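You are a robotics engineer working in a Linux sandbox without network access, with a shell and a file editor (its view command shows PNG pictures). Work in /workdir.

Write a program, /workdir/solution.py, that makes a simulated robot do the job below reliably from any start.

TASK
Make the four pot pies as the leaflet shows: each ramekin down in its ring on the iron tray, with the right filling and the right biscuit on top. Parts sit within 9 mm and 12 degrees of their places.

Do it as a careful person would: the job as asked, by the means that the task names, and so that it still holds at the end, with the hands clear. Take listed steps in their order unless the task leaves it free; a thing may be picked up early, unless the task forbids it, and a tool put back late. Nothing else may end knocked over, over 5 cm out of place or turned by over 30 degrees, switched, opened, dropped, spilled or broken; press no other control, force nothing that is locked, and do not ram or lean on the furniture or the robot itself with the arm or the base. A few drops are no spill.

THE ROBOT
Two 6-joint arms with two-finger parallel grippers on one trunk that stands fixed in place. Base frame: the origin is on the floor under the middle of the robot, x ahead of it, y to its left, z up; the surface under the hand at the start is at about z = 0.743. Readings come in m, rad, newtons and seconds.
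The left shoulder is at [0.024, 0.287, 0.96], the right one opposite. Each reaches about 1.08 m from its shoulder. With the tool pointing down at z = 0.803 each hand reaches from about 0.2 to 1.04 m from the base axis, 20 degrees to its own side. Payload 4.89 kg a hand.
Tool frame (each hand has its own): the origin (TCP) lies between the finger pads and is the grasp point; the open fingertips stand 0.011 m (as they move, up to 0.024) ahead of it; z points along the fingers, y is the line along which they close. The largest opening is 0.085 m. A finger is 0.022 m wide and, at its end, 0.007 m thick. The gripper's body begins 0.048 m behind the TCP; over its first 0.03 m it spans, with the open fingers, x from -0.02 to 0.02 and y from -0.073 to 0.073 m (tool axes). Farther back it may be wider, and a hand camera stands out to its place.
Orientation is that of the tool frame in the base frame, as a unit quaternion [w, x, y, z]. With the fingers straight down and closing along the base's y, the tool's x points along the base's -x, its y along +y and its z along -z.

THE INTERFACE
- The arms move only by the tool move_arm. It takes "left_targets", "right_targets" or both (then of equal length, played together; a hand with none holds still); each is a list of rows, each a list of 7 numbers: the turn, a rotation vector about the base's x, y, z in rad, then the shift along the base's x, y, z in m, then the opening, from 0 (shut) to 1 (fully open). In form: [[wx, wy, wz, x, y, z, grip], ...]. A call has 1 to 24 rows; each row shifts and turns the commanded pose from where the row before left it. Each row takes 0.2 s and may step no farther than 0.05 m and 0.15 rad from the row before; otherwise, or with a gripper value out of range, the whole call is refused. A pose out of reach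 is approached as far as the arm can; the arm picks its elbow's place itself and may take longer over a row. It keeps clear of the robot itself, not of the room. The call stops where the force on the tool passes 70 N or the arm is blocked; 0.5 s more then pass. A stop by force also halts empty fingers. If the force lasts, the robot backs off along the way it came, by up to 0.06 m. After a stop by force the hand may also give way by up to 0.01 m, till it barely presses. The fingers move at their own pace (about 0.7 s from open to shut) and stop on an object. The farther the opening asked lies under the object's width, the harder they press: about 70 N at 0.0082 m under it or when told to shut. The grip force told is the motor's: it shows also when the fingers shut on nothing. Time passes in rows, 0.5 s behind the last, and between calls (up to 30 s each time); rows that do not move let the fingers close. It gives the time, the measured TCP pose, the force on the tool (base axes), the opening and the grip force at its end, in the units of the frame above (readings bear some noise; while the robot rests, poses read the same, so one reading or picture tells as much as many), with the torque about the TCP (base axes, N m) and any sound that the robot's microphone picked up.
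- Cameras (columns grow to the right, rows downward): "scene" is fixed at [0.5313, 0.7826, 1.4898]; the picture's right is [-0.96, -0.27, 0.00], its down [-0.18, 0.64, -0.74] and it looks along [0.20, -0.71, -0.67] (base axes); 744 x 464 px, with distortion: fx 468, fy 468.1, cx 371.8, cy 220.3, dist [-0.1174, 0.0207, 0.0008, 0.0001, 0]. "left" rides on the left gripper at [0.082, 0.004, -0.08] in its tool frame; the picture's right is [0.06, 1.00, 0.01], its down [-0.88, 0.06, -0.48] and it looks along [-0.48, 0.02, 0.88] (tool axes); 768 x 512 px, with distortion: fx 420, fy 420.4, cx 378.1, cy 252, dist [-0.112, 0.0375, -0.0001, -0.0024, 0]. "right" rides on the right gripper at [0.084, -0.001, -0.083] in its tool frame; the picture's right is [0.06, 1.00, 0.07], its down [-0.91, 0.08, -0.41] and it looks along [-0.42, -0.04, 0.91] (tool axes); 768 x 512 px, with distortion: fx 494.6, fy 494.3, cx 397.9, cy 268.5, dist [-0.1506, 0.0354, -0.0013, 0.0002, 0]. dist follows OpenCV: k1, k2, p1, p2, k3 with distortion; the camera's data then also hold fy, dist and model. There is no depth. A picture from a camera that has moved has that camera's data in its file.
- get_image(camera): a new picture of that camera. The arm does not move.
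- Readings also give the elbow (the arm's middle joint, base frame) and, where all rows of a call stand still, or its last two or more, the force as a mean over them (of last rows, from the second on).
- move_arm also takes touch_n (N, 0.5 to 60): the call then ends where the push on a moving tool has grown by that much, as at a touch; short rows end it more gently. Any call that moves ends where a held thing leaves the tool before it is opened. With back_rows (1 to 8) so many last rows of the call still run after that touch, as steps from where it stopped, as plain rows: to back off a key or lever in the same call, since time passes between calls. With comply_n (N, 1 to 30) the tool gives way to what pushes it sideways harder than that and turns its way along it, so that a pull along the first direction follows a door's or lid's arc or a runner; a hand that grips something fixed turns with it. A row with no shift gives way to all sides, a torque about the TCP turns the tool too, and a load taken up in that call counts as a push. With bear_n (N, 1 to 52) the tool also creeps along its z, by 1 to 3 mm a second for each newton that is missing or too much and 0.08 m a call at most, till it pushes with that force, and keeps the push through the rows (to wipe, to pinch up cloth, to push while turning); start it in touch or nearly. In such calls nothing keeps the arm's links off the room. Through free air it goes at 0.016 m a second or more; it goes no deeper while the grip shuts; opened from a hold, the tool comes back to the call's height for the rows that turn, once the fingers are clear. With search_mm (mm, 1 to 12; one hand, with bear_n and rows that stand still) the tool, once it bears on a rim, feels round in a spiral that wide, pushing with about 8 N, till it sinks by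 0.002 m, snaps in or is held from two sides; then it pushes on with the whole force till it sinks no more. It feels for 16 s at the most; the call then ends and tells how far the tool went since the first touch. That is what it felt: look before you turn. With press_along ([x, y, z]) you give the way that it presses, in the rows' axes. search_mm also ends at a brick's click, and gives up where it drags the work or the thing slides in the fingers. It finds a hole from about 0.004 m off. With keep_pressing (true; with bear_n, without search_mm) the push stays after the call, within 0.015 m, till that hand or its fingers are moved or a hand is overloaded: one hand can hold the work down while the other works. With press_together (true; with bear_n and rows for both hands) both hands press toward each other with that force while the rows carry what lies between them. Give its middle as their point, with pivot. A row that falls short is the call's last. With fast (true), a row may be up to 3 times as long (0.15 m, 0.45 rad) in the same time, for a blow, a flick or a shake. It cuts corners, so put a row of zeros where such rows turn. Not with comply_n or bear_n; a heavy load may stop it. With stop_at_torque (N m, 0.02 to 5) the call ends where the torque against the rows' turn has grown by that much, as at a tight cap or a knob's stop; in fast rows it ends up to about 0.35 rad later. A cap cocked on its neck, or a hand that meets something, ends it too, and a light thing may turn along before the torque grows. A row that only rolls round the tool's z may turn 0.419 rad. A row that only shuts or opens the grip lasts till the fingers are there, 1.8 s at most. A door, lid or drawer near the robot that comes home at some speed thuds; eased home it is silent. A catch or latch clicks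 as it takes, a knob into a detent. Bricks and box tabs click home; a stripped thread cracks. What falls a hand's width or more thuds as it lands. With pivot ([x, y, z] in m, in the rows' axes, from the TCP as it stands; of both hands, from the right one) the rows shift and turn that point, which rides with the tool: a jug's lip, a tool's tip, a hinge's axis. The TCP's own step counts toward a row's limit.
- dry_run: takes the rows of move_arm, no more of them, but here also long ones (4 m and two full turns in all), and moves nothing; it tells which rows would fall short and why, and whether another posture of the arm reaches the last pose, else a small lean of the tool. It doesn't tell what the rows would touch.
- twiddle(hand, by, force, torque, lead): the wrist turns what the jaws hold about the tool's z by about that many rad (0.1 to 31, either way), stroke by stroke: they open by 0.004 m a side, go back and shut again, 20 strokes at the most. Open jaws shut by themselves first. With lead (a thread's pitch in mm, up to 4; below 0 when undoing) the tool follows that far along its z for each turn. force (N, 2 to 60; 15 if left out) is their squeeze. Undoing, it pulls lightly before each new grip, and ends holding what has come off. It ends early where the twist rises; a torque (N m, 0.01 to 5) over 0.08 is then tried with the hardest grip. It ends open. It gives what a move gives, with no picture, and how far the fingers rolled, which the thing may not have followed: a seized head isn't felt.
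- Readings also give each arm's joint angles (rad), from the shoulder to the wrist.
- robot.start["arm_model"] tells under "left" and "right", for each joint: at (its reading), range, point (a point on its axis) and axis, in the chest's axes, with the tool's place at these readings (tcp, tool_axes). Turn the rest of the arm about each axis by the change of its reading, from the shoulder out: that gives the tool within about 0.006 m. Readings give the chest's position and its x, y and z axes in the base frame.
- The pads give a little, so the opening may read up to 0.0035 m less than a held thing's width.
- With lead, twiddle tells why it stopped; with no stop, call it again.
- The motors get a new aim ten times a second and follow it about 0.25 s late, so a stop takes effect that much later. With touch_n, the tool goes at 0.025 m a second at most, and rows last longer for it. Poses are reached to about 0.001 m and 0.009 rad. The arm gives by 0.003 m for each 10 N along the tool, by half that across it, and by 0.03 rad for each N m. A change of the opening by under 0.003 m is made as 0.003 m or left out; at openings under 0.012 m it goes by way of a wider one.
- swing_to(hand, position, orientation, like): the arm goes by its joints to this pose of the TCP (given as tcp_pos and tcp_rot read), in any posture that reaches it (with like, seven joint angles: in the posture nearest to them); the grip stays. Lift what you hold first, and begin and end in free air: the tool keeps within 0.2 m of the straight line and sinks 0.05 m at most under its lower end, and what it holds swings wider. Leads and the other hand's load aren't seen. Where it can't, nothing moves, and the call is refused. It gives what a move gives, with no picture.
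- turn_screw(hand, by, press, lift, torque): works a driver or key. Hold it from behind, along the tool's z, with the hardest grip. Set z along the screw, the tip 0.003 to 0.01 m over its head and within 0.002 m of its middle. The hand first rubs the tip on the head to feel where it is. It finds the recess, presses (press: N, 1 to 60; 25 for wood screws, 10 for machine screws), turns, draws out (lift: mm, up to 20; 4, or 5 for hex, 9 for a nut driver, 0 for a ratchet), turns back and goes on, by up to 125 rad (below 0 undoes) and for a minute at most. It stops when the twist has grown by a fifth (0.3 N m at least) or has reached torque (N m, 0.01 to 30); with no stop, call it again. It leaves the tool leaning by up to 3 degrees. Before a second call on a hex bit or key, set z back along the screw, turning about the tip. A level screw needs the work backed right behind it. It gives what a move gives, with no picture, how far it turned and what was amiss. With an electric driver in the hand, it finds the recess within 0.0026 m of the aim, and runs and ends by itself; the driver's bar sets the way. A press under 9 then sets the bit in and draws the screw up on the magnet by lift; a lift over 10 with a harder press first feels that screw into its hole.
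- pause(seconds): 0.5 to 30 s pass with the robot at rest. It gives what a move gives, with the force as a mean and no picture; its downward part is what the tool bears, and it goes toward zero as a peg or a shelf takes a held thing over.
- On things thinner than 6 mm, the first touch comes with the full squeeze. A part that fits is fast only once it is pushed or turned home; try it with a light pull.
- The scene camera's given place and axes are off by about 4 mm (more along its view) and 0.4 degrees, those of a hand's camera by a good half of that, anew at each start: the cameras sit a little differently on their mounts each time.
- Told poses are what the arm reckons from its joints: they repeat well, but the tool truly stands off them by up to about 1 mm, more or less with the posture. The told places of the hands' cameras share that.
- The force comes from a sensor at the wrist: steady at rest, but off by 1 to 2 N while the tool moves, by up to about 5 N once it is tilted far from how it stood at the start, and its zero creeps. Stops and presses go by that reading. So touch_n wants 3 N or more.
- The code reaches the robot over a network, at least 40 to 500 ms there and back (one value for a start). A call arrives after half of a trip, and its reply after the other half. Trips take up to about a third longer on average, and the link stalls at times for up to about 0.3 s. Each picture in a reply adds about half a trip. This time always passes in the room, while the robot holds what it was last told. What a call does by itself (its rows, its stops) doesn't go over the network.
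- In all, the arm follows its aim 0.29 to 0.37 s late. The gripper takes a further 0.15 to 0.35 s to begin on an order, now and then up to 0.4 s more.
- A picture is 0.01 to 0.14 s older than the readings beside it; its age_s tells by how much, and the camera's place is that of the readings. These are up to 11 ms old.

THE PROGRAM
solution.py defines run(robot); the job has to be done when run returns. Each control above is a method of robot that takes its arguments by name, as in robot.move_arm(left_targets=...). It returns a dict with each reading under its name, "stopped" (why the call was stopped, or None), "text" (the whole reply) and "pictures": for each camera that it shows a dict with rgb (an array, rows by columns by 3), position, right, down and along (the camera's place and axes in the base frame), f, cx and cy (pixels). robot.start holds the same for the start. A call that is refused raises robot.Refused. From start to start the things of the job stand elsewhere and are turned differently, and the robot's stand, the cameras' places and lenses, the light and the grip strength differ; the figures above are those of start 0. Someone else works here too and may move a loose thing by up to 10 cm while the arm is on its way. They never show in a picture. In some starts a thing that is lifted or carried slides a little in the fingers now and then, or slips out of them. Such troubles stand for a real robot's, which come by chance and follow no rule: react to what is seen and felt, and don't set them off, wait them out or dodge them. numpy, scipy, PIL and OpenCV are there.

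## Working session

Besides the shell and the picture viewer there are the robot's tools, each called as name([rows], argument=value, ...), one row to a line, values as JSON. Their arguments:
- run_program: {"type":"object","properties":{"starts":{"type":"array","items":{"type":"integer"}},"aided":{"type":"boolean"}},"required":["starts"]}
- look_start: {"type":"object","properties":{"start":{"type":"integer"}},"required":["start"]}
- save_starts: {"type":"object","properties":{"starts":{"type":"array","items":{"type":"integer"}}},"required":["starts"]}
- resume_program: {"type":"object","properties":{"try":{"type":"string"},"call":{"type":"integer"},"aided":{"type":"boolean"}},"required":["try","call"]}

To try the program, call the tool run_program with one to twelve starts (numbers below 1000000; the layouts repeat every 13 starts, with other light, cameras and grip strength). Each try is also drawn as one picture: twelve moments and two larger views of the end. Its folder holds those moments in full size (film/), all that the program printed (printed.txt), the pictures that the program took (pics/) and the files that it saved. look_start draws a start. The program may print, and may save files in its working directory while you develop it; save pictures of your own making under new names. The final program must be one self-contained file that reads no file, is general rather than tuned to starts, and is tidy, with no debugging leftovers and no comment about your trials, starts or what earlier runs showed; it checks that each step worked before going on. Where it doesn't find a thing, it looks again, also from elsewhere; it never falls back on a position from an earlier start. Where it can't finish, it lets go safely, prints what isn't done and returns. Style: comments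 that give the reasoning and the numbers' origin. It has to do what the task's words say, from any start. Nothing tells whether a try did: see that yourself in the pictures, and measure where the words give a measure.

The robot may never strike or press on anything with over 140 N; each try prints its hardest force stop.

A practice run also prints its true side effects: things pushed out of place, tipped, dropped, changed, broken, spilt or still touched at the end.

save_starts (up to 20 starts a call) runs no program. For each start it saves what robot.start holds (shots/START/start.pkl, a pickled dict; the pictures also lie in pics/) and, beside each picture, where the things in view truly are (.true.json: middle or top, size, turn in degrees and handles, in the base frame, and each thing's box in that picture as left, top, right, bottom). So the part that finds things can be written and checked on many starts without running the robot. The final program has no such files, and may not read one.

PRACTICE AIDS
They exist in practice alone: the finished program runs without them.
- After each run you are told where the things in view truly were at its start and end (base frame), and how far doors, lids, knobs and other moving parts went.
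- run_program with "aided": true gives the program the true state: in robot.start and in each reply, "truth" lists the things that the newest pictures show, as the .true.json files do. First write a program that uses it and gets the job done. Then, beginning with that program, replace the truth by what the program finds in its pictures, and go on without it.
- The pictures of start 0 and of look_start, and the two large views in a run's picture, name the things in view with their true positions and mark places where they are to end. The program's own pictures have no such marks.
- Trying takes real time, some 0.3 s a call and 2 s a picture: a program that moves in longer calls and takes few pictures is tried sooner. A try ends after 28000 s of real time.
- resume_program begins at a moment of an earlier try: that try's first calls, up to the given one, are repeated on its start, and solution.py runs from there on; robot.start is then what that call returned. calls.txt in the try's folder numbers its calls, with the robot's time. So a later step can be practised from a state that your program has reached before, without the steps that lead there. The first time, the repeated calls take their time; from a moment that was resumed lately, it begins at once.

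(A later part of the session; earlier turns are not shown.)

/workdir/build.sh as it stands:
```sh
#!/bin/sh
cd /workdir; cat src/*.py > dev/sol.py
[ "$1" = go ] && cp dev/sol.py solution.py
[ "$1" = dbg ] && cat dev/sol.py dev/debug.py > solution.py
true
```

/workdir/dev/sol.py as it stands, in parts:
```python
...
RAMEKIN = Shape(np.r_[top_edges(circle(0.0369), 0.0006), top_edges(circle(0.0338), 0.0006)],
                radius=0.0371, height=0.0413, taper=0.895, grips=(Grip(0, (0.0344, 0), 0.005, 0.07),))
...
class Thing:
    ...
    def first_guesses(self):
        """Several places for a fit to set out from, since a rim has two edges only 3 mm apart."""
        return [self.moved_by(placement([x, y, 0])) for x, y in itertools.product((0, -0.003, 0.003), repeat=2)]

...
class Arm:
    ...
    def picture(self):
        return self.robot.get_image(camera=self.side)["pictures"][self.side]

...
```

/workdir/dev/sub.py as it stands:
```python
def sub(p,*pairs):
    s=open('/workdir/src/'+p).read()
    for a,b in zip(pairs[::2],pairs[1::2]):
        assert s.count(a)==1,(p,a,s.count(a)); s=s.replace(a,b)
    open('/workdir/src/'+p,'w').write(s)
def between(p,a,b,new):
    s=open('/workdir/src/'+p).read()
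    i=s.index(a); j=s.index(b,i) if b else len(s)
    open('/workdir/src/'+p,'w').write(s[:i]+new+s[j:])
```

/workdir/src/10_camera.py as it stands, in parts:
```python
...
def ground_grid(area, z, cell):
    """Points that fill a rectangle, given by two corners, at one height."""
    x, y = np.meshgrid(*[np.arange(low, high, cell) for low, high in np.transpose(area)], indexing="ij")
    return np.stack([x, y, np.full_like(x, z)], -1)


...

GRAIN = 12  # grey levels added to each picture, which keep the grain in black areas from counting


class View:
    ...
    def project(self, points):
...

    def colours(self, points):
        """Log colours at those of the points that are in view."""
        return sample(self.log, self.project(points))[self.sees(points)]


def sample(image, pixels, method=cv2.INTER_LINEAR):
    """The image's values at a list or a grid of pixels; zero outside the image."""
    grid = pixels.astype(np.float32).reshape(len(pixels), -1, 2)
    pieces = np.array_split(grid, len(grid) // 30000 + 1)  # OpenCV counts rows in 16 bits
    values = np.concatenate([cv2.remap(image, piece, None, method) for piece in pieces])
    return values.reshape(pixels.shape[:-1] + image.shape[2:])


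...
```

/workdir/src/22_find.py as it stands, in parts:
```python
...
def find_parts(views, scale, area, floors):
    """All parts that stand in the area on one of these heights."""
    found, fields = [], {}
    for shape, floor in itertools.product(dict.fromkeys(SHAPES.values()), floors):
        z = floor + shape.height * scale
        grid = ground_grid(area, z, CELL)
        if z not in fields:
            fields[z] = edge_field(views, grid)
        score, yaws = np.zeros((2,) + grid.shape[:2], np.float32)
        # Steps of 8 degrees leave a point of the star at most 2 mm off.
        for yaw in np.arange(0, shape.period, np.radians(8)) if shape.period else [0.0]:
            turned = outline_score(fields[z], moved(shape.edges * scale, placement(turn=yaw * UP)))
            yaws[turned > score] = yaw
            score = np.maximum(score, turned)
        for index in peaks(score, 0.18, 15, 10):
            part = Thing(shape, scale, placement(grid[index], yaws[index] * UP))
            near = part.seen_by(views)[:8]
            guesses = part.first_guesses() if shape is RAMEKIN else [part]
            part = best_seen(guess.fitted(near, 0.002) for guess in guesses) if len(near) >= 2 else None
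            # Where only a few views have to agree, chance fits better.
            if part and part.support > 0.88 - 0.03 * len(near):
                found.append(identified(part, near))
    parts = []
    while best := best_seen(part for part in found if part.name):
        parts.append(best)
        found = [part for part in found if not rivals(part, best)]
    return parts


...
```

run_program(starts=[63,64,65,66,67,68,69,70,71,72,73,74])

```text
start 63: the program ran to its end; ended at 730 s after 378 calls; force stops 0; side effects: none; picture: runs/035_start63/film.png
truly, at the start (base frame, m): iron pie tray middle [0.812, 0.107, 0.744], turned 3.0 degrees; white ramekin middle [0.664, 0.328, 0.753], turned 86.0 degrees; white ramekin middle [0.909, 0.38, 0.753], turned -163.0 degrees; red ramekin middle [0.784, 0.412, 0.753], turned 24.0 degrees; blue ramekin middle [0.705, 0.513, 0.753], turned 0.0 degrees; gravy filling middle [0.805, -0.064, 0.754], turned -141.0 degrees; gravy filling middle [1.02, -0.311, 0.746], turned -163.0 degrees; vegetable filling middle [0.719, -0.107, 0.754], turned -32.0 degrees; vegetable filling middle [0.818, -0.278, 0.754], turned 65.0 degrees; round biscuit middle [0.815, -0.18, 0.749], turned -101.0 degrees; round biscuit middle [0.965, -0.098, 0.742], turned 122.0 degrees; heart biscuit middle [0.729, -0.192, 0.749], turned -79.0 degrees; star biscuit middle [0.796, -0.412, 0.742], turned -151.0 degrees; pastry board middle [0.815, -0.18, 0.736], turned -82.0 degrees
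truly, at the end (base frame, m): iron pie tray middle [0.812, 0.107, 0.744], turned 3.0 degrees; white ramekin middle [0.761, 0.054, 0.758], turned 90.0 degrees; white ramekin middle [0.867, 0.06, 0.758], turned -159.0 degrees; red ramekin middle [0.862, 0.159, 0.758], turned 28.0 degrees; blue ramekin middle [0.756, 0.154, 0.758], turned 3.0 degrees; gravy filling middle [0.867, 0.06, 0.756], turned -138.0 degrees; gravy filling middle [0.761, 0.053, 0.756], turned -129.0 degrees; vegetable filling middle [0.861, 0.159, 0.756], turned -29.0 degrees; vegetable filling middle [0.757, 0.153, 0.756], turned 72.0 degrees; round biscuit middle [0.762, 0.054, 0.779], turned -98.0 degrees; round biscuit middle [0.868, 0.058, 0.779], turned 126.0 degrees; heart biscuit middle [0.862, 0.161, 0.779], turned -177.0 degrees; star biscuit middle [0.758, 0.151, 0.779], turned -177.0 degrees
Looking again, because the vegetable filling isn't where it was.
The four pies are made.

start 64: the program ran to its end; ended at 624 s after 332 calls; force stops 0; side effects: none; picture: runs/035_start64/film.png
truly, at the start (base frame, m): iron pie tray middle [0.842, -0.13, 0.75], turned 179.0 degrees; white ramekin middle [0.687, 0.374, 0.761], turned 50.0 degrees; white ramekin middle [0.973, 0.193, 0.761], turned -63.0 degrees; red ramekin middle [0.872, -0.445, 0.769], turned 48.0 degrees; blue ramekin middle [0.677, 0.113, 0.761], turned -9.0 degrees; vegetable filling middle [0.684, -0.51, 0.761], turned -91.0 degrees; vegetable filling middle [0.676, -0.421, 0.761], turned 128.0 degrees; gravy filling middle [0.821, 0.231, 0.753], turned 56.0 degrees; gravy filling middle [0.78, -0.503, 0.761], turned 148.0 degrees; round biscuit middle [0.757, -0.415, 0.756], turned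 17.0 degrees; round biscuit middle [0.678, -0.347, 0.756], turned -75.0 degrees; heart biscuit middle [0.88, -0.294, 0.756], turned 25.0 degrees; star biscuit middle [0.749, -0.297, 0.756], turned 25.0 degrees; hot sauce bottle middle [0.757, -0.644, 0.834], turned -102.0 degrees; pastry board middle [0.768, -0.409, 0.742], turned -88.0 degrees
truly, at the end (base frame, m): iron pie tray middle [0.842, -0.13, 0.75], turned 179.0 degrees; white ramekin middle [0.901, -0.075, 0.766], turned 52.0 degrees; white ramekin middle [0.784, -0.074, 0.766], turned -64.0 degrees; red ramekin middle [0.783, -0.184, 0.766], turned 50.0 degrees; blue ramekin middle [0.899, -0.187, 0.766], turned -11.0 degrees; vegetable filling middle [0.902, -0.076, 0.764], turned -76.0 degrees; vegetable filling middle [0.785, -0.074, 0.764], turned 125.0 degrees; gravy filling middle [0.901, -0.186, 0.764], turned 53.0 degrees; gravy filling middle [0.783, -0.182, 0.764], turned 148.0 degrees; round biscuit middle [0.902, -0.076, 0.789], turned 16.0 degrees; round biscuit middle [0.785, -0.075, 0.789], turned -75.0 degrees; heart biscuit middle [0.784, -0.187, 0.789], turned -1.0 degrees; star biscuit middle [0.898, -0.183, 0.789], turned -1.0 degrees; hot sauce bottle middle [0.757, -0.644, 0.834], turned -102.0 degrees
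The four pies are made.

start 65: the program ran to its end; ended at 709 s after 345 calls; force stops 0; side effects: none; picture: runs/035_start65/film.png
truly, at the start (base frame, m): iron pie tray middle [0.848, 0.003, 0.754], turned -68.0 degrees; white ramekin middle [0.724, 0.264, 0.764], turned -20.0 degrees; white ramekin middle [0.843, 0.44, 0.764], turned -124.0 degrees; red ramekin middle [0.644, 0.417, 0.764], turned -72.0 degrees; blue ramekin middle [0.928, 0.28, 0.764], turned -74.0 degrees; vegetable filling middle [0.759, -0.216, 0.765], turned 69.0 degrees; gravy filling middle [0.85, -0.381, 0.765], turned 179.0 degrees; gravy filling middle [0.956, -0.309, 0.765], turned -94.0 degrees; vegetable filling middle [0.848, -0.212, 0.765], turned -95.0 degrees; round biscuit middle [0.865, -0.284, 0.76], turned -43.0 degrees; round biscuit middle [0.741, -0.297, 0.76], turned 149.0 degrees; heart biscuit middle [0.932, -0.237, 0.76], turned -29.0 degrees; star biscuit middle [0.849, -0.501, 0.752], turned 67.0 degrees; pastry board middle [0.846, -0.304, 0.747], turned -98.0 degrees
truly, at the end (base frame, m): iron pie tray middle [0.848, 0.003, 0.754], turned -68.0 degrees; white ramekin middle [0.873, 0.071, 0.768], turned -28.0 degrees; white ramekin middle [0.914, -0.026, 0.768], turned -132.0 degrees; red ramekin middle [0.782, 0.033, 0.768], turned -64.0 degrees; blue ramekin middle [0.822, -0.065, 0.768], turned -67.0 degrees; vegetable filling middle [0.822, -0.065, 0.766], turned 76.0 degrees; gravy filling middle [0.781, 0.034, 0.766], turned -171.0 degrees; gravy filling middle [0.913, -0.027, 0.766], turned -39.0 degrees; vegetable filling middle [0.873, 0.072, 0.766], turned -39.0 degrees; round biscuit middle [0.874, 0.07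, 0.789], turned -48.0 degrees; round biscuit middle [0.912, -0.026, 0.789], turned 139.0 degrees; heart biscuit middle [0.779, 0.034, 0.789], turned -68.0 degrees; star biscuit middle [0.819, -0.064, 0.789], turned 77.0 degrees
The four pies are made.

start 66: the program ran to its end; ended at 740 s after 367 calls; force stops 0; side effects: none; picture: runs/035_start66/film.png
truly, at the start (base frame, m): iron pie tray middle [0.753, 0.082, 0.75], turned -177.0 degrees; white ramekin middle [0.619, 0.273, 0.759], turned -110.0 degrees; white ramekin middle [0.727, 0.409, 0.759], turned 35.0 degrees; red ramekin middle [0.828, 0.453, 0.759], turned -174.0 degrees; blue ramekin middle [0.923, 0.35, 0.759], turned 164.0 degrees; gravy filling middle [0.678, -0.153, 0.76], turned 3.0 degrees; gravy filling middle [0.827, -0.279, 0.76], turned -139.0 degrees; vegetable filling middle [0.905, -0.223, 0.76], turned -51.0 degrees; vegetable filling middle [0.748, -0.096, 0.76], turned -48.0 degrees; round biscuit middle [0.799, -0.202, 0.756], turned -85.0 degrees; round biscuit middle [0.839, -0.109, 0.756], turned 2.0 degrees; heart biscuit middle [0.712, -0.251, 0.756], turned 103.0 degrees; star biscuit middle [0.793, -0.468, 0.747], turned -109.0 degrees; coarse salt jar middle [0.634, -0.372, 0.793], turned 99.0 degrees; pastry board middle [0.8, -0.219, 0.742], turned -68.0 degrees; pot pie leaflet middle [1.044, 0.08, 0.862], turned -87.0 degrees
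truly, at the end (base frame, m): iron pie tray middle [0.753, 0.082, 0.75], turned -177.0 degrees; white ramekin middle [0.812, 0.033, 0.764], turned -108.0 degrees; white ramekin middle [0.701, 0.027, 0.764], turned 40.0 degrees; red ramekin middle [0.805, 0.138, 0.764], turned -168.0 degrees; blue ramekin middle [0.696, 0.131, 0.764], turned 169.0 degrees; gravy filling middle [0.811, 0.033, 0.762], turned 5.0 degrees; gravy filling middle [0.701, 0.027, 0.762], turned -135.0 degrees; vegetable filling middle [0.696, 0.133, 0.762], turned -49.0 degrees; vegetable filling middle [0.804, 0.139, 0.762], turned -45.0 degrees; round biscuit middle [0.702, 0.027, 0.786], turned -83.0 degrees; round biscuit middle [0.811, 0.033, 0.786], turned 5.0 degrees; heart biscuit middle [0.806, 0.143, 0.786], turned -177.0 degrees; star biscuit middle [0.699, 0.131, 0.786], turned -106.0 degrees; coarse salt jar middle [0.634, -0.372, 0.793], turned 99.0 degrees
Looking again, because the red ramekin isn't where it was.
The four pies are made.

start 67: the program ran to its end; ended at 930 s after 459 calls; force stops 0; side effects: none; picture: runs/035_start67/film.png
truly, at the start (base frame, m): iron pie tray middle [0.83, -0.036, 0.744], turned -176.0 degrees; white ramekin middle [0.696, 0.276, 0.753], turned -127.0 degrees; white ramekin middle [0.764, 0.169, 0.753], turned 39.0 degrees; red ramekin middle [1.054, 0.161, 0.753], turned -121.0 degrees; blue ramekin middle [0.971, 0.29, 0.753], turned 35.0 degrees; gravy filling middle [0.771, -0.427, 0.754], turned -85.0 degrees; vegetable filling middle [0.758, -0.506, 0.754], turned -179.0 degrees; vegetable filling middle [0.882, -0.375, 0.754], turned 33.0 degrees; gravy filling middle [0.668, -0.333, 0.754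], turned -161.0 degrees; round biscuit middle [0.749, -0.34, 0.749], turned 18.0 degrees; round biscuit middle [0.681, -0.426, 0.749], turned -166.0 degrees; heart biscuit middle [0.852, -0.295, 0.749], turned -163.0 degrees; star biscuit middle [0.636, -0.557, 0.748], turned -122.0 degrees; pastry board middle [0.764, -0.411, 0.736], turned -81.0 degrees
truly, at the end (base frame, m): iron pie tray middle [0.83, -0.036, 0.744], turned -176.0 degrees; white ramekin middle [0.78, -0.092, 0.758], turned -121.0 degrees; white ramekin middle [0.887, -0.084, 0.758], turned 43.0 degrees; red ramekin middle [0.879, 0.02, 0.758], turned -120.0 degrees; blue ramekin middle [0.771, 0.011, 0.758], turned 24.0 degrees; gravy filling middle [0.771, 0.012, 0.756], turned -81.0 degrees; vegetable filling middle [0.879, 0.02, 0.756], turned 170.0 degrees; vegetable filling middle [0.779, -0.092, 0.756], turned 22.0 degrees; gravy filling middle [0.886, -0.084, 0.756], turned -158.0 degrees; round biscuit middle [0.886, -0.084, 0.78], turned 23.0 degrees; round biscuit middle [0.78, -0.09, 0.78], turned -161.0 degrees; heart biscuit middle [0.879, 0.024, 0.78], turned -176.0 degrees; star biscuit middle [0.775, 0.011, 0.78], turned -103.0 degrees
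Looking again, because the fingers missed the gravy filling.
The four pies are made.

start 68: the program ran to its end; ended at 834 s after 397 calls; force stops 0; side effects: none; picture: runs/035_start68/film.png
truly, at the start (base frame, m): iron pie tray middle [0.828, 0.102, 0.748], turned -82.0 degrees; white ramekin middle [0.673, 0.303, 0.757], turned -3.0 degrees; white ramekin middle [0.874, 0.334, 0.757], turned 15.0 degrees; red ramekin middle [0.883, 0.468, 0.757], turned 177.0 degrees; blue ramekin middle [0.656, 0.438, 0.757], turned 142.0 degrees; vegetable filling middle [0.73, -0.132, 0.757], turned -19.0 degrees; vegetable filling middle [0.808, -0.243, 0.757], turned 172.0 degrees; gravy filling middle [1.019, -0.2, 0.75], turned 50.0 degrees; gravy filling middle [0.93, -0.147, 0.757], turned -142.0 degrees; round biscuit middle [0.836, -0.131, 0.753], turned -143.0 degrees; round biscuit middle [0.83, -0.319, 0.753], turned 33.0 degrees; heart biscuit middle [0.734, -0.199, 0.753], turned 4.0 degrees; star biscuit middle [0.852, -0.427, 0.746], turned -85.0 degrees; square onion jar middle [0.656, -0.047, 0.789], turned -110.0 degrees; pastry board middle [0.813, -0.232, 0.74], turned -101.0 degrees
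truly, at the end (base frame, m): iron pie tray middle [0.828, 0.102, 0.748], turned -82.0 degrees; white ramekin middle [0.885, 0.057, 0.762], turned -8.0 degrees; white ramekin middle [0.87, 0.159, 0.762], turned 8.0 degrees; red ramekin middle [0.771, 0.145, 0.762], turned 171.0 degrees; blue ramekin middle [0.787, 0.044, 0.762], turned 135.0 degrees; vegetable filling middle [0.871, 0.158, 0.76], turned 20.0 degrees; vegetable filling middle [0.885, 0.059, 0.76], turned 120.0 degrees; gravy filling middle [0.788, 0.048, 0.76], turned 28.0 degrees; gravy filling middle [0.775, 0.144, 0.76], turned -135.0 degrees; round biscuit middle [0.87, 0.16, 0.782], turned -165.0 degrees; round biscuit middle [0.883, 0.057, 0.782], turned 42.0 degrees; heart biscuit middle [0.767, 0.145, 0.782], turned -82.0 degrees; star biscuit middle [0.79, 0.045, 0.782], turned -82.0 degrees
Looking again, because the blue ramekin isn't where it was.
The four pies are made.

start 69: the program ran to its end; ended at 660 s after 302 calls; force stops 0; side effects: none; picture: runs/035_start69/film.png
truly, at the start (base frame, m): iron pie tray middle [0.722, 0.093, 0.754], turned 93.0 degrees; white ramekin middle [0.641, 0.327, 0.763], turned -66.0 degrees; white ramekin middle [0.777, 0.322, 0.763], turned -160.0 degrees; red ramekin middle [0.942, 0.446, 0.763], turned -101.0 degrees; blue ramekin middle [0.779, 0.501, 0.763], turned 30.0 degrees; gravy filling middle [0.786, -0.174, 0.764], turned 14.0 degrees; gravy filling middle [0.946, -0.281, 0.764], turned 101.0 degrees; vegetable filling middle [0.82, -0.329, 0.764], turned -66.0 degrees; vegetable filling middle [0.683, -0.2, 0.764], turned -84.0 degrees; round biscuit middle [0.8, -0.263, 0.759], turned 60.0 degrees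; round biscuit middle [0.863, -0.147, 0.759], turned 29.0 degrees; heart biscuit middle [0.702, -0.286, 0.759], turned -116.0 degrees; star biscuit middle [0.741, -0.458, 0.752], turned -7.0 degrees; pastry board middle [0.814, -0.248, 0.746], turned -77.0 degrees; soup can middle [0.973, -0.47, 0.816], turned 40.0 degrees
truly, at the end (base frame, m): iron pie tray middle [0.722, 0.093, 0.754], turned 93.0 degrees; white ramekin middle [0.774, 0.044, 0.768], turned -62.0 degrees; white ramekin middle [0.769, 0.149, 0.768], turned -159.0 degrees; red ramekin middle [0.67, 0.144, 0.768], turned -96.0 degrees; blue ramekin middle [0.674, 0.039, 0.768], turned 32.0 degrees; gravy filling middle [0.769, 0.15, 0.766], turned 19.0 degrees; gravy filling middle [0.773, 0.046, 0.766], turned 105.0 degrees; vegetable filling middle [0.671, 0.036, 0.766], turned -63.0 degrees; vegetable filling middle [0.669, 0.147, 0.766], turned -97.0 degrees; round biscuit middle [0.774, 0.045, 0.789], turned 62.0 degrees; round biscuit middle [0.769, 0.149, 0.789], turned 32.0 degrees; heart biscuit middle [0.666, 0.145, 0.789], turned -87.0 degrees; star biscuit middle [0.674, 0.043, 0.789], turned -16.0 degrees
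The four pies are made.

start 70: the program did not end by itself; ended at 96 s after 59 calls; force stops 0; side effects: none; picture: runs/035_start70/film.png
truly, at the start (base frame, m): iron pie tray middle [0.768, 0.071, 0.744], turned -176.0 degrees; white ramekin middle [0.65, 0.286, 0.753], turned -41.0 degrees; white ramekin middle [0.761, 0.444, 0.753], turned -82.0 degrees; red ramekin middle [0.854, 0.291, 0.753], turned 94.0 degrees; blue ramekin middle [0.899, 0.505, 0.753], turned -90.0 degrees; gravy filling middle [0.751, -0.301, 0.754], turned -10.0 degrees; gravy filling middle [0.882, -0.314, 0.754], turned -68.0 degrees; vegetable filling middle [0.695, -0.215, 0.754], turned -155.0 degrees; vegetable filling middle [0.969, -0.282, 0.754], turned -76.0 degrees; round biscuit middle [0.791, -0.157, 0.75], turned -63.0 degrees; round biscuit middle [0.882, -0.158, 0.75], turned -44.0 degrees; heart biscuit middle [0.825, -0.222, 0.75], turned 28.0 degrees; star biscuit middle [0.672, -0.288, 0.742], turned -93.0 degrees; pastry board middle [0.836, -0.247, 0.737], turned -67.0 degrees
truly, at the end (base frame, m): iron pie tray middle [0.768, 0.071, 0.744], turned -176.0 degrees; white ramekin middle [0.65, 0.286, 0.753], turned -41.0 degrees; white ramekin middle [0.761, 0.444, 0.753], turned -82.0 degrees; red ramekin middle [0.854, 0.291, 0.753], turned 94.0 degrees; blue ramekin middle [0.899, 0.505, 0.753], turned -90.0 degrees; gravy filling middle [0.751, -0.301, 0.754], turned -10.0 degrees; gravy filling middle [0.882, -0.314, 0.754], turned -68.0 degrees; vegetable filling middle [0.695, -0.215, 0.754], turned -155.0 degrees; vegetable filling middle [0.969, -0.282, 0.754], turned -76.0 degrees; round biscuit middle [0.791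, -0.157, 0.75], turned -63.0 degrees; round biscuit middle [0.882, -0.158, 0.75], turned -44.0 degrees; heart biscuit middle [0.825, -0.222, 0.75], turned 28.0 degrees; star biscuit middle [0.672, -0.288, 0.742], turned -93.0 degrees

start 71: the program ran to its end; ended at 622 s after 318 calls; force stops 0; side effects: none; picture: runs/035_start71/film.png
truly, at the start (base frame, m): iron pie tray middle [0.73, 0.147, 0.76], turned -151.0 degrees; white ramekin middle [0.78, 0.554, 0.77], turned -71.0 degrees; white ramekin middle [0.667, 0.407, 0.77], turned -71.0 degrees; red ramekin middle [0.626, 0.522, 0.77], turned -2.0 degrees; blue ramekin middle [0.89, 0.417, 0.77], turned -42.0 degrees; gravy filling middle [0.877, -0.161, 0.771], turned -102.0 degrees; vegetable filling middle [0.791, -0.305, 0.771], turned -88.0 degrees; vegetable filling middle [0.78, -0.091, 0.771], turned 103.0 degrees; gravy filling middle [0.662, -0.129, 0.771], turned -15.0 degrees; round biscuit middle [0.789, -0.177, 0.766], turned 44.0 degrees; round biscuit middle [0.869, -0.074, 0.766], turned -159.0 degrees; heart biscuit middle [0.668, -0.208, 0.766], turned 149.0 degrees; star biscuit middle [0.713, -0.408, 0.758], turned 32.0 degrees; pastry board middle [0.794, -0.199, 0.752], turned -76.0 degrees; tumbler middle [1.041, -0.178, 0.794], turned -56.0 degrees
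truly, at the end (base frame, m): iron pie tray middle [0.73, 0.147, 0.76], turned -151.0 degrees; white ramekin middle [0.707, 0.074, 0.775], turned -73.0 degrees; white ramekin middle [0.805, 0.129, 0.775], turned -73.0 degrees; red ramekin middle [0.755, 0.22, 0.775], turned -2.0 degrees; blue ramekin middle [0.656, 0.167, 0.775], turned -42.0 degrees; gravy filling middle [0.655, 0.168, 0.773], turned -89.0 degrees; vegetable filling middle [0.755, 0.219, 0.773], turned -89.0 degrees; vegetable filling middle [0.707, 0.073, 0.773], turned 103.0 degrees; gravy filling middle [0.805, 0.129, 0.773], turned -16.0 degrees; round biscuit middle [0.707, 0.073, 0.797], turned 43.0 degrees; round biscuit middle [0.805, 0.128, 0.797], turned -160.0 degrees; heart biscuit middle [0.752, 0.224, 0.797], turned -152.0 degrees; star biscuit middle [0.656, 0.171, 0.797], turned -7.0 degrees
The four pies are made.

start 72: the program ran to its end; ended at 762 s after 337 calls; force stops 0; side effects: none; picture: runs/035_start72/film.png
truly, at the start (base frame, m): iron pie tray middle [0.843, 0.068, 0.752], turned -83.0 degrees; white ramekin middle [0.724, 0.298, 0.763], turned 79.0 degrees; white ramekin middle [0.801, 0.458, 0.763], turned 168.0 degrees; red ramekin middle [0.678, 0.451, 0.763], turned 27.0 degrees; blue ramekin middle [0.868, 0.331, 0.763], turned 55.0 degrees; vegetable filling middle [0.864, -0.158, 0.762], turned 126.0 degrees; gravy filling middle [0.772, -0.17, 0.762], turned 145.0 degrees; gravy filling middle [0.809, -0.347, 0.762], turned -32.0 degrees; vegetable filling middle [0.714, -0.334, 0.762], turned -29.0 degrees; round biscuit middle [0.939, -0.306, 0.757], turned 77.0 degrees; round biscuit middle [0.73, -0.231, 0.757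], turned -48.0 degrees; heart biscuit middle [0.945, -0.17, 0.757], turned -109.0 degrees; star biscuit middle [0.838, -0.265, 0.757], turned -140.0 degrees; pastry board middle [0.85, -0.253, 0.743], turned -102.0 degrees
truly, at the end (base frame, m): iron pie tray middle [0.843, 0.068, 0.752], turned -83.0 degrees; white ramekin middle [0.891, 0.132, 0.768], turned 70.0 degrees; white ramekin middle [0.905, 0.017, 0.768], turned 176.0 degrees; red ramekin middle [0.782, 0.119, 0.768], turned 33.0 degrees; blue ramekin middle [0.795, 0.004, 0.768], turned 61.0 degrees; vegetable filling middle [0.891, 0.131, 0.766], turned 132.0 degrees; gravy filling middle [0.906, 0.018, 0.766], turned -163.0 degrees; gravy filling middle [0.782, 0.118, 0.766], turned -26.0 degrees; vegetable filling middle [0.794, 0.004, 0.766], turned -23.0 degrees; round biscuit middle [0.904, 0.017, 0.791], turned 85.0 degrees; round biscuit middle [0.891, 0.133, 0.791], turned -42.0 degrees; heart biscuit middle [0.778, 0.12, 0.791], turned -84.0 degrees; star biscuit middle [0.796, 0.002, 0.791], turned -154.0 degrees
Looking again, because the vegetable filling isn't where it was.
The four pies are made.

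start 73: the program ran to its end; ended at 709 s after 327 calls; force stops 0; side effects: none; picture: runs/035_start73/film.png
truly, at the start (base frame, m): iron pie tray middle [0.813, 0.013, 0.744], turned -165.0 degrees; white ramekin middle [0.681, 0.255, 0.753], turned -80.0 degrees; white ramekin middle [0.828, 0.362, 0.753], turned 142.0 degrees; red ramekin middle [0.671, 0.388, 0.753], turned 26.0 degrees; blue ramekin middle [0.833, 0.216, 0.753], turned -34.0 degrees; vegetable filling middle [0.681, -0.209, 0.754], turned -86.0 degrees; vegetable filling middle [0.796, -0.173, 0.754], turned -145.0 degrees; gravy filling middle [0.809, -0.298, 0.754], turned 14.0 degrees; gravy filling middle [0.93, -0.283, 0.754], turned -78.0 degrees; round biscuit middle [0.774, -0.364, 0.75], turned -30.0 degrees; round biscuit middle [0.874, -0.172, 0.75], turned 66.0 degrees; heart biscuit middle [0.712, -0.294, 0.75], turned 149.0 degrees; star biscuit middle [0.822, -0.474, 0.742], turned 169.0 degrees; pastry board middle [0.813, -0.277, 0.737], turned -85.0 degrees
truly, at the end (base frame, m): iron pie tray middle [0.813, 0.013, 0.744], turned -165.0 degrees; white ramekin middle [0.877, -0.021, 0.758], turned -78.0 degrees; white ramekin middle [0.777, -0.048, 0.758], turned 143.0 degrees; red ramekin middle [0.851, 0.074, 0.758], turned 27.0 degrees; blue ramekin middle [0.751, 0.047, 0.758], turned -33.0 degrees; vegetable filling middle [0.778, -0.048, 0.756], turned -90.0 degrees; vegetable filling middle [0.877, -0.021, 0.756], turned -130.0 degrees; gravy filling middle [0.753, 0.048, 0.756], turned 15.0 degrees; gravy filling middle [0.85, 0.075, 0.756], turned -78.0 degrees; round biscuit middle [0.776, -0.049, 0.778], turned -29.0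 degrees; round biscuit middle [0.877, -0.021, 0.778], turned 67.0 degrees; heart biscuit middle [0.851, 0.078, 0.778], turned -165.0 degrees; star biscuit middle [0.752, 0.045, 0.778], turned -164.0 degrees
The four pies are made.

start 74: the program ran to its end; ended at 764 s after 379 calls; force stops 0; side effects: none; picture: runs/035_start74/film.png
truly, at the start (base frame, m): iron pie tray middle [0.865, -0.062, 0.752], turned -109.0 degrees; white ramekin middle [0.986, 0.153, 0.761], turned -137.0 degrees; white ramekin middle [1.023, 0.29, 0.761], turned -33.0 degrees; red ramekin middle [0.881, 0.371, 0.761], turned 79.0 degrees; blue ramekin middle [0.986, -0.416, 0.769], turned 18.0 degrees; vegetable filling middle [0.89, -0.332, 0.763], turned 67.0 degrees; vegetable filling middle [0.957, -0.314, 0.763], turned -148.0 degrees; gravy filling middle [0.815, 0.275, 0.755], turned -34.0 degrees; gravy filling middle [0.853, -0.402, 0.763], turned -173.0 degrees; round biscuit middle [0.786, -0.302, 0.758], turned -144.0 degrees; round biscuit middle [0.834, -0.467, 0.758], turned -18.0 degrees; heart biscuit middle [0.79, -0.382, 0.758], turned -11.0 degrees; star biscuit middle [0.66, -0.383, 0.75], turned -4.0 degrees; pastry board middle [0.867, -0.393, 0.745], turned -104.0 degrees
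truly, at the end (base frame, m): iron pie tray middle [0.865, -0.062, 0.752], turned -109.0 degrees; white ramekin middle [0.927, -0.029, 0.766], turned -137.0 degrees; white ramekin middle [0.894, -0.127, 0.766], turned -53.0 degrees; red ramekin middle [0.836, 0.003, 0.766], turned 76.0 degrees; blue ramekin middle [0.803, -0.096, 0.766], turned 15.0 degrees; vegetable filling middle [0.894, -0.127, 0.764], turned 63.0 degrees; vegetable filling middle [0.927, -0.029, 0.764], turned -150.0 degrees; gravy filling middle [0.836, 0.002, 0.764], turned -36.0 degrees; gravy filling middle [0.803, -0.095, 0.764], turned -179.0 degrees; round biscuit middle [0.927, -0.029, 0.787], turned -179.0 degrees; round biscuit middle [0.893, -0.127, 0.787], turned -20.0 degrees; heart biscuit middle [0.834, 0.004, 0.787], turned -109.0 degrees; star biscuit middle [0.805, -0.093, 0.787], turned -37.0 degrees
The four pies are made.
```

```bash
cd /workdir/runs/035_start70; ls -la --time-style=full-iso . ; cat printed.txt | tail; tail -5 calls.txt | cut -c1-200; ls -la --time-style=full-iso pics | tail -6; ls pics/*.png | wc -l; sed -n 55,64p ../035_start69/calls.txt | cut -c1-150; ls -ld --time-style=full-iso ../035*/film.png; free -m; cat /sys/fs/cgroup/memory.max /sys/fs/cgroup/memory.events /sys/fs/cgroup/memory.peak; df -h /workdir /tmp; dmesg 2>/dev/null | tail -3
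```

```text
total 1636
drwxr-xr-x   4 agent agent    4096 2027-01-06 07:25:30.499507297 +0000 .
drwxr-xr-x 134 agent agent    4096 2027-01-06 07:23:21.947501151 +0000 ..
-rw-r--r--   1 agent agent    1136 1970-01-01 00:00:00.000000000 +0000 calls.txt
drwxr-xr-x   2 agent agent    4096 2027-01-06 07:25:29.983507272 +0000 film
-rw-r--r--   1 agent agent 1570381 1970-01-01 00:00:00.000000000 +0000 film.png
drwxr-xr-x   2 agent agent    4096 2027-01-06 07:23:44.959793770 +0000 pics
-rw-r--r--   1 agent agent       0 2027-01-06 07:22:33.794807756 +0000 printed.txt
-rw-r--r--   1 agent agent   79375 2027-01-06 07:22:33.513261986 +0000 solution.py
55 90.7 s get_image
56 93.1 s move_arm
57 93.2 s get_image
58 95.7 s move_arm
59 95.8 s get_image
-rw-r--r-- 1 agent agent    282 1970-01-01 00:00:00.000000000 +0000 071_right.json
-rw-r--r-- 1 agent agent 527695 1970-01-01 00:00:00.000000000 +0000 071_right.png
-rw-r--r-- 1 agent agent    282 1970-01-01 00:00:00.000000000 +0000 073_right.json
-rw-r--r-- 1 agent agent 535388 1970-01-01 00:00:00.000000000 +0000 073_right.png
-rw-r--r-- 1 agent agent    281 1970-01-01 00:00:00.000000000 +0000 076_right.json
-rw-r--r-- 1 agent agent 530373 1970-01-01 00:00:00.000000000 +0000 076_right.png
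31
55 102.3 s get_image
56 104.9 s move_arm
57 105.2 s get_image
58 108.0 s move_arm
59 108.3 s get_image
60 140.8 s move_arm
61 143.1 s move_arm
62 148.9 s move_arm
63 149.2 s get_image
64 152.1 s move_arm
-rw-r--r-- 1 agent agent 1389208 1970-01-01 00:00:00.000000000 +0000 ../035_start63/film.png
-rw-r--r-- 1 agent agent 1646756 1970-01-01 00:00:00.000000000 +0000 ../035_start64/film.png
-rw-r--r-- 1 agent agent 1627172 1970-01-01 00:00:00.000000000 +0000 ../035_start65/film.png
-rw-r--r-- 1 agent agent 1489193 1970-01-01 00:00:00.000000000 +0000 ../035_start66/film.png
-rw-r--r-- 1 agent agent 1377588 1970-01-01 00:00:00.000000000 +0000 ../035_start67/film.png
-rw-r--r-- 1 agent agent 1414685 1970-01-01 00:00:00.000000000 +0000 ../035_start68/film.png
-rw-r--r-- 1 agent agent 1492436 1970-01-01 00:00:00.000000000 +0000 ../035_start69/film.png
-rw-r--r-- 1 agent agent 1570381 1970-01-01 00:00:00.000000000 +0000 ../035_start70/film.png
-rw-r--r-- 1 agent agent 1394289 1970-01-01 00:00:00.000000000 +0000 ../035_start71/film.png
-rw-r--r-- 1 agent agent 1448419 1970-01-01 00:00:00.000000000 +0000 ../035_start72/film.png
-rw-r--r-- 1 agent agent 1407659 1970-01-01 00:00:00.000000000 +0000 ../035_start73/film.png
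-rw-r--r-- 1 agent agent 1373047 1970-01-01 00:00:00.000000000 +0000 ../035_start74/film.png
               total        used        free      shared  buff/cache   available
Mem:            3983         346        3616          13         245        3637
Swap:              0           0           0
Filesystem      Size  Used Avail Use% Mounted on
/dev/vda        252G  7.3G   74G   9% /
/dev/vda        252G  7.3G   74G   9% /cat: /sys/fs/cgroup/memory.max: No such file or directory
cat: /sys/fs/cgroup/memory.events: No such file or directory
cat: /sys/fs/cgroup/memory.peak: No such file or directory
```

```bash
cd /workdir; cat src/24_tall.py src/26_leaflet.py dev/replay.py
```

```text
# ---------------------------------------------------------------- whatever else stands on the table

# Agreement at which a point may be, and surely is, on some thing. Rims and caps reach 0.35 to 0.75.
LIKELY, SURE = 0.17, 0.28


def agreement(views, grid):
    """How well the views agree on the edges at each point of a level grid (at most 1).

    The survey moves along y, so edges that run along y would agree at any height and are left out.
    """
    total_x, total_y, squares, count = np.zeros((4,) + grid.shape[:2], np.float32)
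    for block, image, seen in top_views(views, grid, grey=True):
        gx, gy = cv2.Sobel(image, -1, 0, 1) * seen, cv2.Sobel(image, -1, 1, 0) * seen
        # Every edge that stands out from the grain, whose slope is about 0.12, counts alike.
        strength = np.abs(gy) / np.sqrt(cv2.blur(gy ** 2, (7, 7)) + 0.12 ** 2)
        gain = strength / (cv2.magnitude(gx, gy) + 1e-6)
        total_x[block] += gain * gx
        total_y[block] += gain * gy
        squares[block] += strength ** 2
        count[block] += seen
    # The mean product over all pairs of views. Three views or fewer agree by chance too easily.
    products = (total_x ** 2 + total_y ** 2 - squares) / np.maximum(count * (count - 1), 8)
    return cv2.GaussianBlur(products, (0, 0), 3)


def solid_points(views, table_z):
    """Points on the surfaces of things, up to a tall bottle's height, and how sure each is."""
    layers = []
    for z in table_z + np.arange(0, 0.29, 0.0035):
        grid = ground_grid(WORK_AREA, z, 0.002)
        score = agreement(views, grid)[::3, ::3]
        layers.append(np.c_[grid[::3, ::3][score > LIKELY], score[score > LIKELY]])
    points, score = np.concatenate(layers)[:, :3], np.concatenate(layers)[:, 3]
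    # Chance agreements borrow edges that belong to a better point on the same line of sight.
    wins, sightings = np.zeros((2, len(points)))
    for view in views:
        seen = view.sees(points)
        cells = tuple((view.project(points[seen]) / 8).astype(int).T[::-1])
        best = np.zeros(view.clear[::8, ::8].shape)
        np.maximum.at(best, cells, score[seen])
        wins[seen] += score[seen] > 0.8 * best[cells]
        sightings += seen
    kept = wins >= np.maximum(2, sightings / 2)
    return points[kept], score[kept]


def tall_things(points, score, table_z):
    """The highest point in each 15 mm square that holds something taller than the kit's parts."""
    tall = points[:, 2] > table_z + 0.07
    points, sure = points[tall], points[tall & (score > SURE)]
    # A cap or a rim gives dozens of sure points, chance only two or three.
    sure = sure[cKDTree(sure).query_ball_point(sure, 0.025, return_length=True) >= 8]
    points = points[cKDTree(sure[:, :2]).query(points[:, :2])[0] < 0.02]
    points = points[np.argsort(-points[:, 2])]
    return points[np.unique(np.round(points[:, :2] / 0.015), axis=0, return_index=True)[1]]


# ---------------------------------------------------------------- the leaflet

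# Places on the sheet are counted in sheet widths from the middle of its lower edge,
# so its scale is its width.
SHEET_HEIGHT = 0.715
SHEET_SLOPE = np.radians(60)  # given by its stand
SHEET_CORNERS = [(-0.5, 0), (0.5, 0), (0.5, SHEET_HEIGHT), (-0.5, SHEET_HEIGHT), (-0.5, 0)]
SHEET = Shape(trace(at_height(SHEET_CORNERS, 0), 160), period=2 * np.pi)
# Where each ring's part is drawn, in the order of RINGS: the ramekins' walls in step 2,
# the fillings in steps 3 and 4, the biscuits in the view from above.
DRAWN_RAMEKINS = [(-0.144, 0.490), (-0.068, 0.472), (-0.170, 0.442), (-0.095, 0.423)]
DRAWN_FILLINGS = [(0.095, 0.512), (0.171, 0.494), (0.309, 0.474), (0.385, 0.456)]
PLAN_SCALE = 0.779  # sheet widths per metre of the kit, in the view from above
DRAWN_BISCUITS = (0.360, 0.1515) + PLAN_SCALE * RINGS[:, :2]


def find_leaflet(views, points, table_z):
    """The sheet is the one large surface among the solid points that has its stand's slope."""
    points = points[points[:, 2] > table_z + 0.05]
    feet = points - [0, 0, table_z + 0.005]  # the stand holds the sheet 5 mm off the table
    distances = np.arange(0.3, 1.6, 0.002)

    def plane(yaw):
        distance = feet @ (heading(yaw) - UP / np.tan(SHEET_SLOPE))
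        votes = ndimage.gaussian_filter1d(np.histogram(distance, distances)[0].astype(float), 1.5)
        best = distances[votes.argmax()] + 0.001
        return votes.max(), yaw, best, np.abs(distance - best) < 0.005

    votes, yaw, distance, on_plane = max(map(plane, np.radians(np.arange(-60, 61))))
    if votes < 30:  # a sheet gives a few hundred
        return None
    right = heading(yaw - np.pi / 2)
    along = np.sort(points[on_plane] @ right)
    run = max(np.split(along, np.flatnonzero(np.diff(along) > 0.012) + 1), key=len)
    low, high = np.percentile(run, [2, 98])
    foot = distance * heading(yaw) + (low + high) / 2 * right + (table_z + 0.005) * UP
    leaflet = Thing(SHEET, high - low, placement(foot, (yaw - np.pi / 2) * UP) @ placement(turn=(SHEET_SLOPE, 0, 0)))
    near = [view for view in views if view.sees([foot + 0.05 * UP]).all()]
    return best_seen([leaflet.fitted(near, 0.012, lean=0.02, growth=0.05)]) if near else None


def printed(views, leaflet, places):
    """Log colours at places on the sheet, the paper's being zero; None if no view shows them all."""
    paper = leaflet.at(ground_grid([[-0.45, 0.05], [0.45, 0.65]], 0, 0.02)[..., :2].reshape(-1, 2))
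    points = leaflet.at(places)
    colours = [view.colours(points) - np.percentile(view.colours(paper), 70, axis=0)
               for view in views if view.sees(points).all()]
    return np.mean(colours, axis=0) if colours else None


def read_biscuit(brightness, places):
    """The biscuit and quarter turn whose outline best matches a bright figure seen from above."""
    def match(choice):
        name, turn = choice
        outline = moved(PLAN_SCALE * SHAPES[name].outline, placement(turn=turn * UP))[:, :2].astype(np.float32)
        depth = [cv2.pointPolygonTest(outline, place, True) for place in places.tolist()]
        # The black line round the figure takes about 0.003 sheet widths off it.
        return np.corrcoef(np.clip(depth, 0.001, 0.005), brightness)[0, 1]

    return max(((name, turn) for name in SHAPES if "biscuit" in name for turn in np.arange(4) * np.pi / 2),
               key=match)


def read_leaflet(views, leaflet):
    """(ring, part's name, turn on the tray) for each part, in the order of the leaflet's steps.

    None if a drawing is hidden or can't be told for sure.
    """
    spot = ground_grid([[-1, -1], [1.01, 1.01]], 0, 1 / 12)[..., :2].reshape(-1, 2)
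    spot = spot[np.linalg.norm(spot, axis=1) <= 1]
    beside_arrow = np.r_[0.004 * spot - [0.015, 0], 0.004 * spot + [0.015, 0]]
    within_rim = 0.021 * spot
    walls, tops, figures = drawings = [
        [printed(views, leaflet, centre + patch) for centre in np.array(centres)]
        for centres, patch in ((DRAWN_RAMEKINS, beside_arrow), (DRAWN_FILLINGS, spot * [0.016, 0.012]),
                               (DRAWN_BISCUITS, within_rim))]
    if any(colours is None for row in drawings for colours in row):
        return None
    # Red stands about 0.55 over blue on the red ramekin, and as much under it on the blue one.
    redness = [np.median(wall @ [1, 0, -1]) for wall in walls]
    # The kit has two fillings of each kind. The vegetable ones print about 0.18 greener.
    greenness = [np.mean(top @ [-1, 2, -1]) for top in tops]
    if np.diff(np.sort(greenness))[1] < 0.06:
        return None
    ramekins = [(ring, "red ramekin" if red > 0.28 else "blue ramekin" if red < -0.22 else "white ramekin", 0.0)
                for ring, red in enumerate(redness)]
    fillings = [(ring, "vegetable filling" if green > np.median(greenness) else "gravy filling", 0.0)
                for ring, green in enumerate(greenness)]
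    biscuits = [(ring, *read_biscuit(np.exp(figure[:, 1]), within_rim)) for ring, figure in enumerate(figures)]
    return ramekins + fillings + biscuits
"""smoke test: python replay.py RUN  -- runs ../solution.py against the recorded pictures of a run"""
import sys,glob,os,pickle,runpy,numpy as np
from scipy.spatial.transform import Rotation as Ro
from rv import loadpic
d=glob.glob('/workdir/runs/'+sys.argv[1]+'*')[0]
L=pickle.load(open(d+'/looks.pkl','rb')); L.pop('tall')
fs=[f for f in sorted(glob.glob(d+'/pics/*.png'),key=lambda f:int(os.path.basename(f).split('_')[0])) if not os.path.basename(f).startswith('000')]
class Robot:
    class Refused(Exception): pass
    def __init__(s):
        s.T={k:np.array([[-1,0,0,.55],[0,1,0,.3*g],[0,0,-1,1.08],[0,0,0,1.]]) for k,g in (('left',1),('right',-1))}
        s.w=dict(left=.085,right=.085); s.f=dict(left=0,right=0); s.k=1; s.start=s.reply()
    def reply(s):
        r=dict(stopped=None,time_s=0,text='')
        for k,T in s.T.items():
            r.update({k+'_tcp_pos':T[:3,3].copy(),k+'_tcp_rot':np.roll(Ro.from_matrix(T[:3,:3]).as_quat(),1),k+'_grip_width':s.w[k],k+'_gripper_force':s.f[k],k+'_force':[0,0,0]})
        return r
    def near(s,k):
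        c=[n for n in range(s.k,min(s.k+3,len(L)+1)) if L[n]['side']==k]
        e=lambda n:np.abs((L[n]['tool']-s.T[k])*[.1,.1,.1,1]).max()+.002*(n-s.k)
        return (min(c,key=e),e(min(c,key=e))) if c else (None,9)
    def move_arm(s,left_targets=None,right_targets=None,**o):
        k='left' if left_targets else 'right'; rows=np.array(left_targets or right_targets); T=s.T[k]
        assert len(rows)<=24 and np.linalg.norm(rows[:,:3],axis=1).max()<=.15 and np.linalg.norm(rows[:,3:6],axis=1).max()<=.05
        for r in rows: T[:3,:3]=Ro.from_rotvec(r[:3]).as_matrix()@T[:3,:3]; T[:3,3]+=r[3:6]
        w=rows[-1,6]*.085; m=L.get(s.k)
        if not rows[:,:6].any() and w<s.w[k] and m and m['load']: s.w[k],s.f[k]=m['opening'],max(3,m['squeeze'])
        elif w>s.w[k]+.005 or not s.f[k]: s.w[k],s.f[k]=w,0
        n,e=s.near(k)
        if e<.01: s.T[k]=L[n]['tool'].copy()
        return s.reply()
    def get_image(s,camera):
        n,e=s.near(camera)
        if n is None or e>.03: sys.exit('replay left the record at picture %d (%.3f)'%(s.k,e))
        s.k=n+1; return dict(pictures={camera:loadpic(fs[n-1])})
os.chdir('/tmp'); runpy.run_path('/workdir/solution.py')['run'](Robot())
```

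```bash
cd /workdir/dev; grep -n "\.log\b\|\.grey\|sample(" ../src/*.py; python -m cProfile -s cumtime t_cost.py 035_start70 | grep -E "sol.py|remap|filter|resize|Sobel|einsum" | head -28 | cut -c1-130
```

```text
../src/10_camera.py:130:        self.log = np.log(cv2.GaussianBlur(np.asarray(picture["rgb"], np.float32), (0, 0), 0.9) + GRAIN)
../src/10_camera.py:131:        self.grey = self.log.mean(2)
../src/10_camera.py:132:        self.clear = np.zeros(self.grey.shape, np.uint8)
../src/10_camera.py:174:        return sample(self.clear, self.project(points), cv2.INTER_NEAREST) > 0
../src/10_camera.py:178:        return sample(self.log, self.project(points))[self.sees(points)]
../src/10_camera.py:181:def sample(image, pixels, method=cv2.INTER_LINEAR):
../src/10_camera.py:204:    profile = np.exp(sum(sample(view.log, lines + k * along[:, None]) for k in (-1.5, 0, 1.5)) / 3)
../src/10_camera.py:209:    clear = sample(view.clear, lines, cv2.INTER_NEAREST)[:, 2:-2] > 0
../src/22_find.py:26:            seen[between_points] = sample(view.clear, pixels, cv2.INTER_NEAREST)[between_points]
../src/22_find.py:27:            yield block, sample(view.grey if grey else view.log, pixels), seen
../src/22_find.py:79:    lightness = np.median(face[:, 0]) - np.percentile(view.log[::8, ::8, 0], 85)
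        1    0.001    0.001   29.330   29.330 sol.py:1393(survey)
        1    0.000    0.000   24.296   24.296 sol.py:1210(renew)
        1    0.000    0.000   18.161   18.161 sol.py:1202(update)
        1    0.148    0.148   18.157   18.157 sol.py:612(find_parts)
      288    0.238    0.001   11.391    0.040 sol.py:242(fit_edges)
      262    0.005    0.000    8.972    0.034 sol.py:467(fitted)
      107    0.000    0.000    8.778    0.082 sol.py:491(best_seen)
      335    0.001    0.000    8.777    0.026 sol.py:493(<genexpr>)
      346    0.003    0.000    8.776    0.025 sol.py:630(<genexpr>)
     9956    0.278    0.000    6.419    0.001 sol.py:251(misses)
      552    6.198    0.011    6.198    0.011 {filter2D}
        1    0.035    0.035    6.005    6.005 sol.py:720(solid_points)
       83    1.177    0.014    5.791    0.070 sol.py:700(agreement)
    94050    4.024    0.000    5.715    0.000 sol.py:183(project)
      114    0.012    0.000    5.665    0.050 sol.py:547(outline_score)
      342    0.002    0.000    5.555    0.016 sol.py:556(<genexpr>)
     2610    0.060    0.000    4.782    0.002 sol.py:504(top_views)
    47412    0.376    0.000    4.384    0.000 sol.py:202(sample)
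     8926    1.006    0.000    4.117    0.000 sol.py:210(nearest_edges)
        1    0.003    0.003    3.278    3.278 sol.py:662(find_tray)
    47440    3.179    0.000    3.179    0.000 {remap}
        6    0.433    0.072    2.765    0.461 sol.py:529(edge_field)
        8    0.000    0.000    2.369    0.296 sol.py:641(align_views)
   104023    1.362    0.000    1.373    0.000 sol.py:54(moved)
    87602    0.135    0.000    1.306    0.000 sol.py:414(at)
     9594    0.029    0.000    1.291    0.000 sol.py:474(<lambda>)
     6356    0.029    0.000    1.257    0.000 sol.py:194(sees)
      720    0.015    0.000    1.215    0.002 sol.py:647(model)
```

```bash
cd /workdir/dev; python - <<'E'
from sub import *
sub('10_camera.py','''from counting
''','''from counting
LOG_STEP = np.float32(1e-4)  # logarithms are kept as 16-bit counts of this, since a survey holds many pictures
''','''        self.log = np.log(cv2.GaussianBlur(np.asarray(picture["rgb"], np.float32), (0, 0), 0.9) + GRAIN)
        self.grey = self.log.mean(2)
''','''        counts = np.log(cv2.GaussianBlur(np.asarray(picture["rgb"], np.float32), (0, 0), 0.9) + GRAIN) / LOG_STEP
        self.colour, self.grey = counts.astype(np.uint16), counts.mean(2).astype(np.uint16)
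        self.bright = LOG_STEP * np.percentile(counts[::8, ::8, 0], 85)  # log red of its lighter parts
''','''    def colours(self, points):''','''    def logs(self, pixels, grey=False):
        """Log colours, or log brightness, at a list or a grid of pixels."""
        return sample(self.grey if grey else self.colour, pixels).astype(np.float32) * LOG_STEP

    def colours(self, points):''','sample(self.log, self.project(points))','self.logs(self.project(points))',
'sample(view.log, lines + k * along[:, None])','view.logs(lines + k * along[:, None])',
'''    x, y = np.meshgrid(*[np.arange(low, high, cell) for low, high in np.transpose(area)], indexing="ij")
    return np.stack([x, y, np.full_like(x, z)], -1)
''','''    x, y = (np.arange(low, high, cell) for low, high in np.transpose(area))
    return np.stack(np.broadcast_arrays(x[:, None], y, z), -1)
''')
sub('22_find.py','sample(view.grey if grey else view.log, pixels)','view.logs(pixels, grey)','np.percentile(view.log[::8, ::8, 0], 85)','view.bright',
'''            guesses = part.first_guesses() if shape is RAMEKIN else [part]
''','''            clear_rim = shape is RAMEKIN and score[index] > 0.4  # chance scores about 0.3
            guesses = part.first_guesses() if clear_rim else [part]
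''')
E
cd ..; ./build.sh; cd dev; python t_cost.py 035_start70; cat t_survey.py; ls ../shots | wc -l
```

```text
base 80
calibrate_mount 0.2s rss 158 168 peak 207
calibrate_mount 0.2s rss 211 210 peak 258
find_tray 2.6s rss 210 213 peak 258
solid_points 7.7s rss 213 233 peak 258
find_leaflet 0.1s rss 233 233 peak 258
tall_things 0.0s rss 233 234 peak 258
find_parts 14.1s rss 234 221 peak 344
[0.77 0.07 0.73] -175.54619261395877 0.8841544607190412 1.0 12 283 end 221
from close import *
import sys
def survey(d):
    L=pickle.load(open(d+'/looks.pkl','rb'))
    fs=[f for f in sorted(glob.glob(d+'/pics/*.png'),key=lambda f:int(os.path.basename(f).split('_')[0])) if not os.path.basename(f).startswith('000')]
    P=[loadpic(f) for f in fs[:28]]; V=[View(p,L[n+1]['side'],L[n+1]['tool'],L[n+1]['opening']) for n,p in enumerate(P)]
    c='/tmp/sv_'+os.path.basename(d)
    if not os.path.exists(c):
        mo={V[i].side:calibrate_mount(P[i:i+14],V[i].side,V[i].tool,L[i+1]['opening']) for i in (0,14)}
        W=[v.without() for v in V]
        for v in W: v.correct(mo[v.side])
        pickle.dump((mo,*(lambda t,m:((t.name,t.scale,t.frame),m,t.support))(*find_tray(W))),open(c,'wb'))
    mo,t,m2,sup=pickle.load(open(c,'rb'))
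    for v,p in zip(V,P): v.correct(mo[v.side]); v.correct(m2[v.side]); v.rgb=p['rgb']
    T={(t_['name'],tuple(np.round(t_['centre'],2))):t_ for n in range(1,29) for t_ in L[n]['truth'] or []}
    tray=thing(t); tray.support=sup
    return V,tray,list(T.values()),L
if __name__=='__main__':
  S={};F=[]
  for d in sorted(x for p in sys.argv[1:] for x in glob.glob('/workdir/runs/'+p+'*')):
    V,tray,T,L=survey(d); z=tray.position[2]; S.setdefault('tray',[]).append(tray.support)
    Q=[true_part(t,tray.scale) for t in T if t['name'] in SHAPES]
    P=find_parts(V,tray.scale,WORK_AREA,[z,z+BOARD_THICKNESS]); same=lambda p,q:p.name==q.name and apart(p.position,q.position)<.008
    for q in Q: S.setdefault(q.name,[]).append(max([p.support for p in P if same(p,q)],default=0))
    F+=[(d[-2:],p.name,round(p.support,2),p.position.round(2)) for p in P if not any(same(p,q) for q in Q)]
  print('; '.join('%s %s'%(k.split()[0],np.sort(S[k])[:3]) for k in sorted(S))); print('false',F)
20
```

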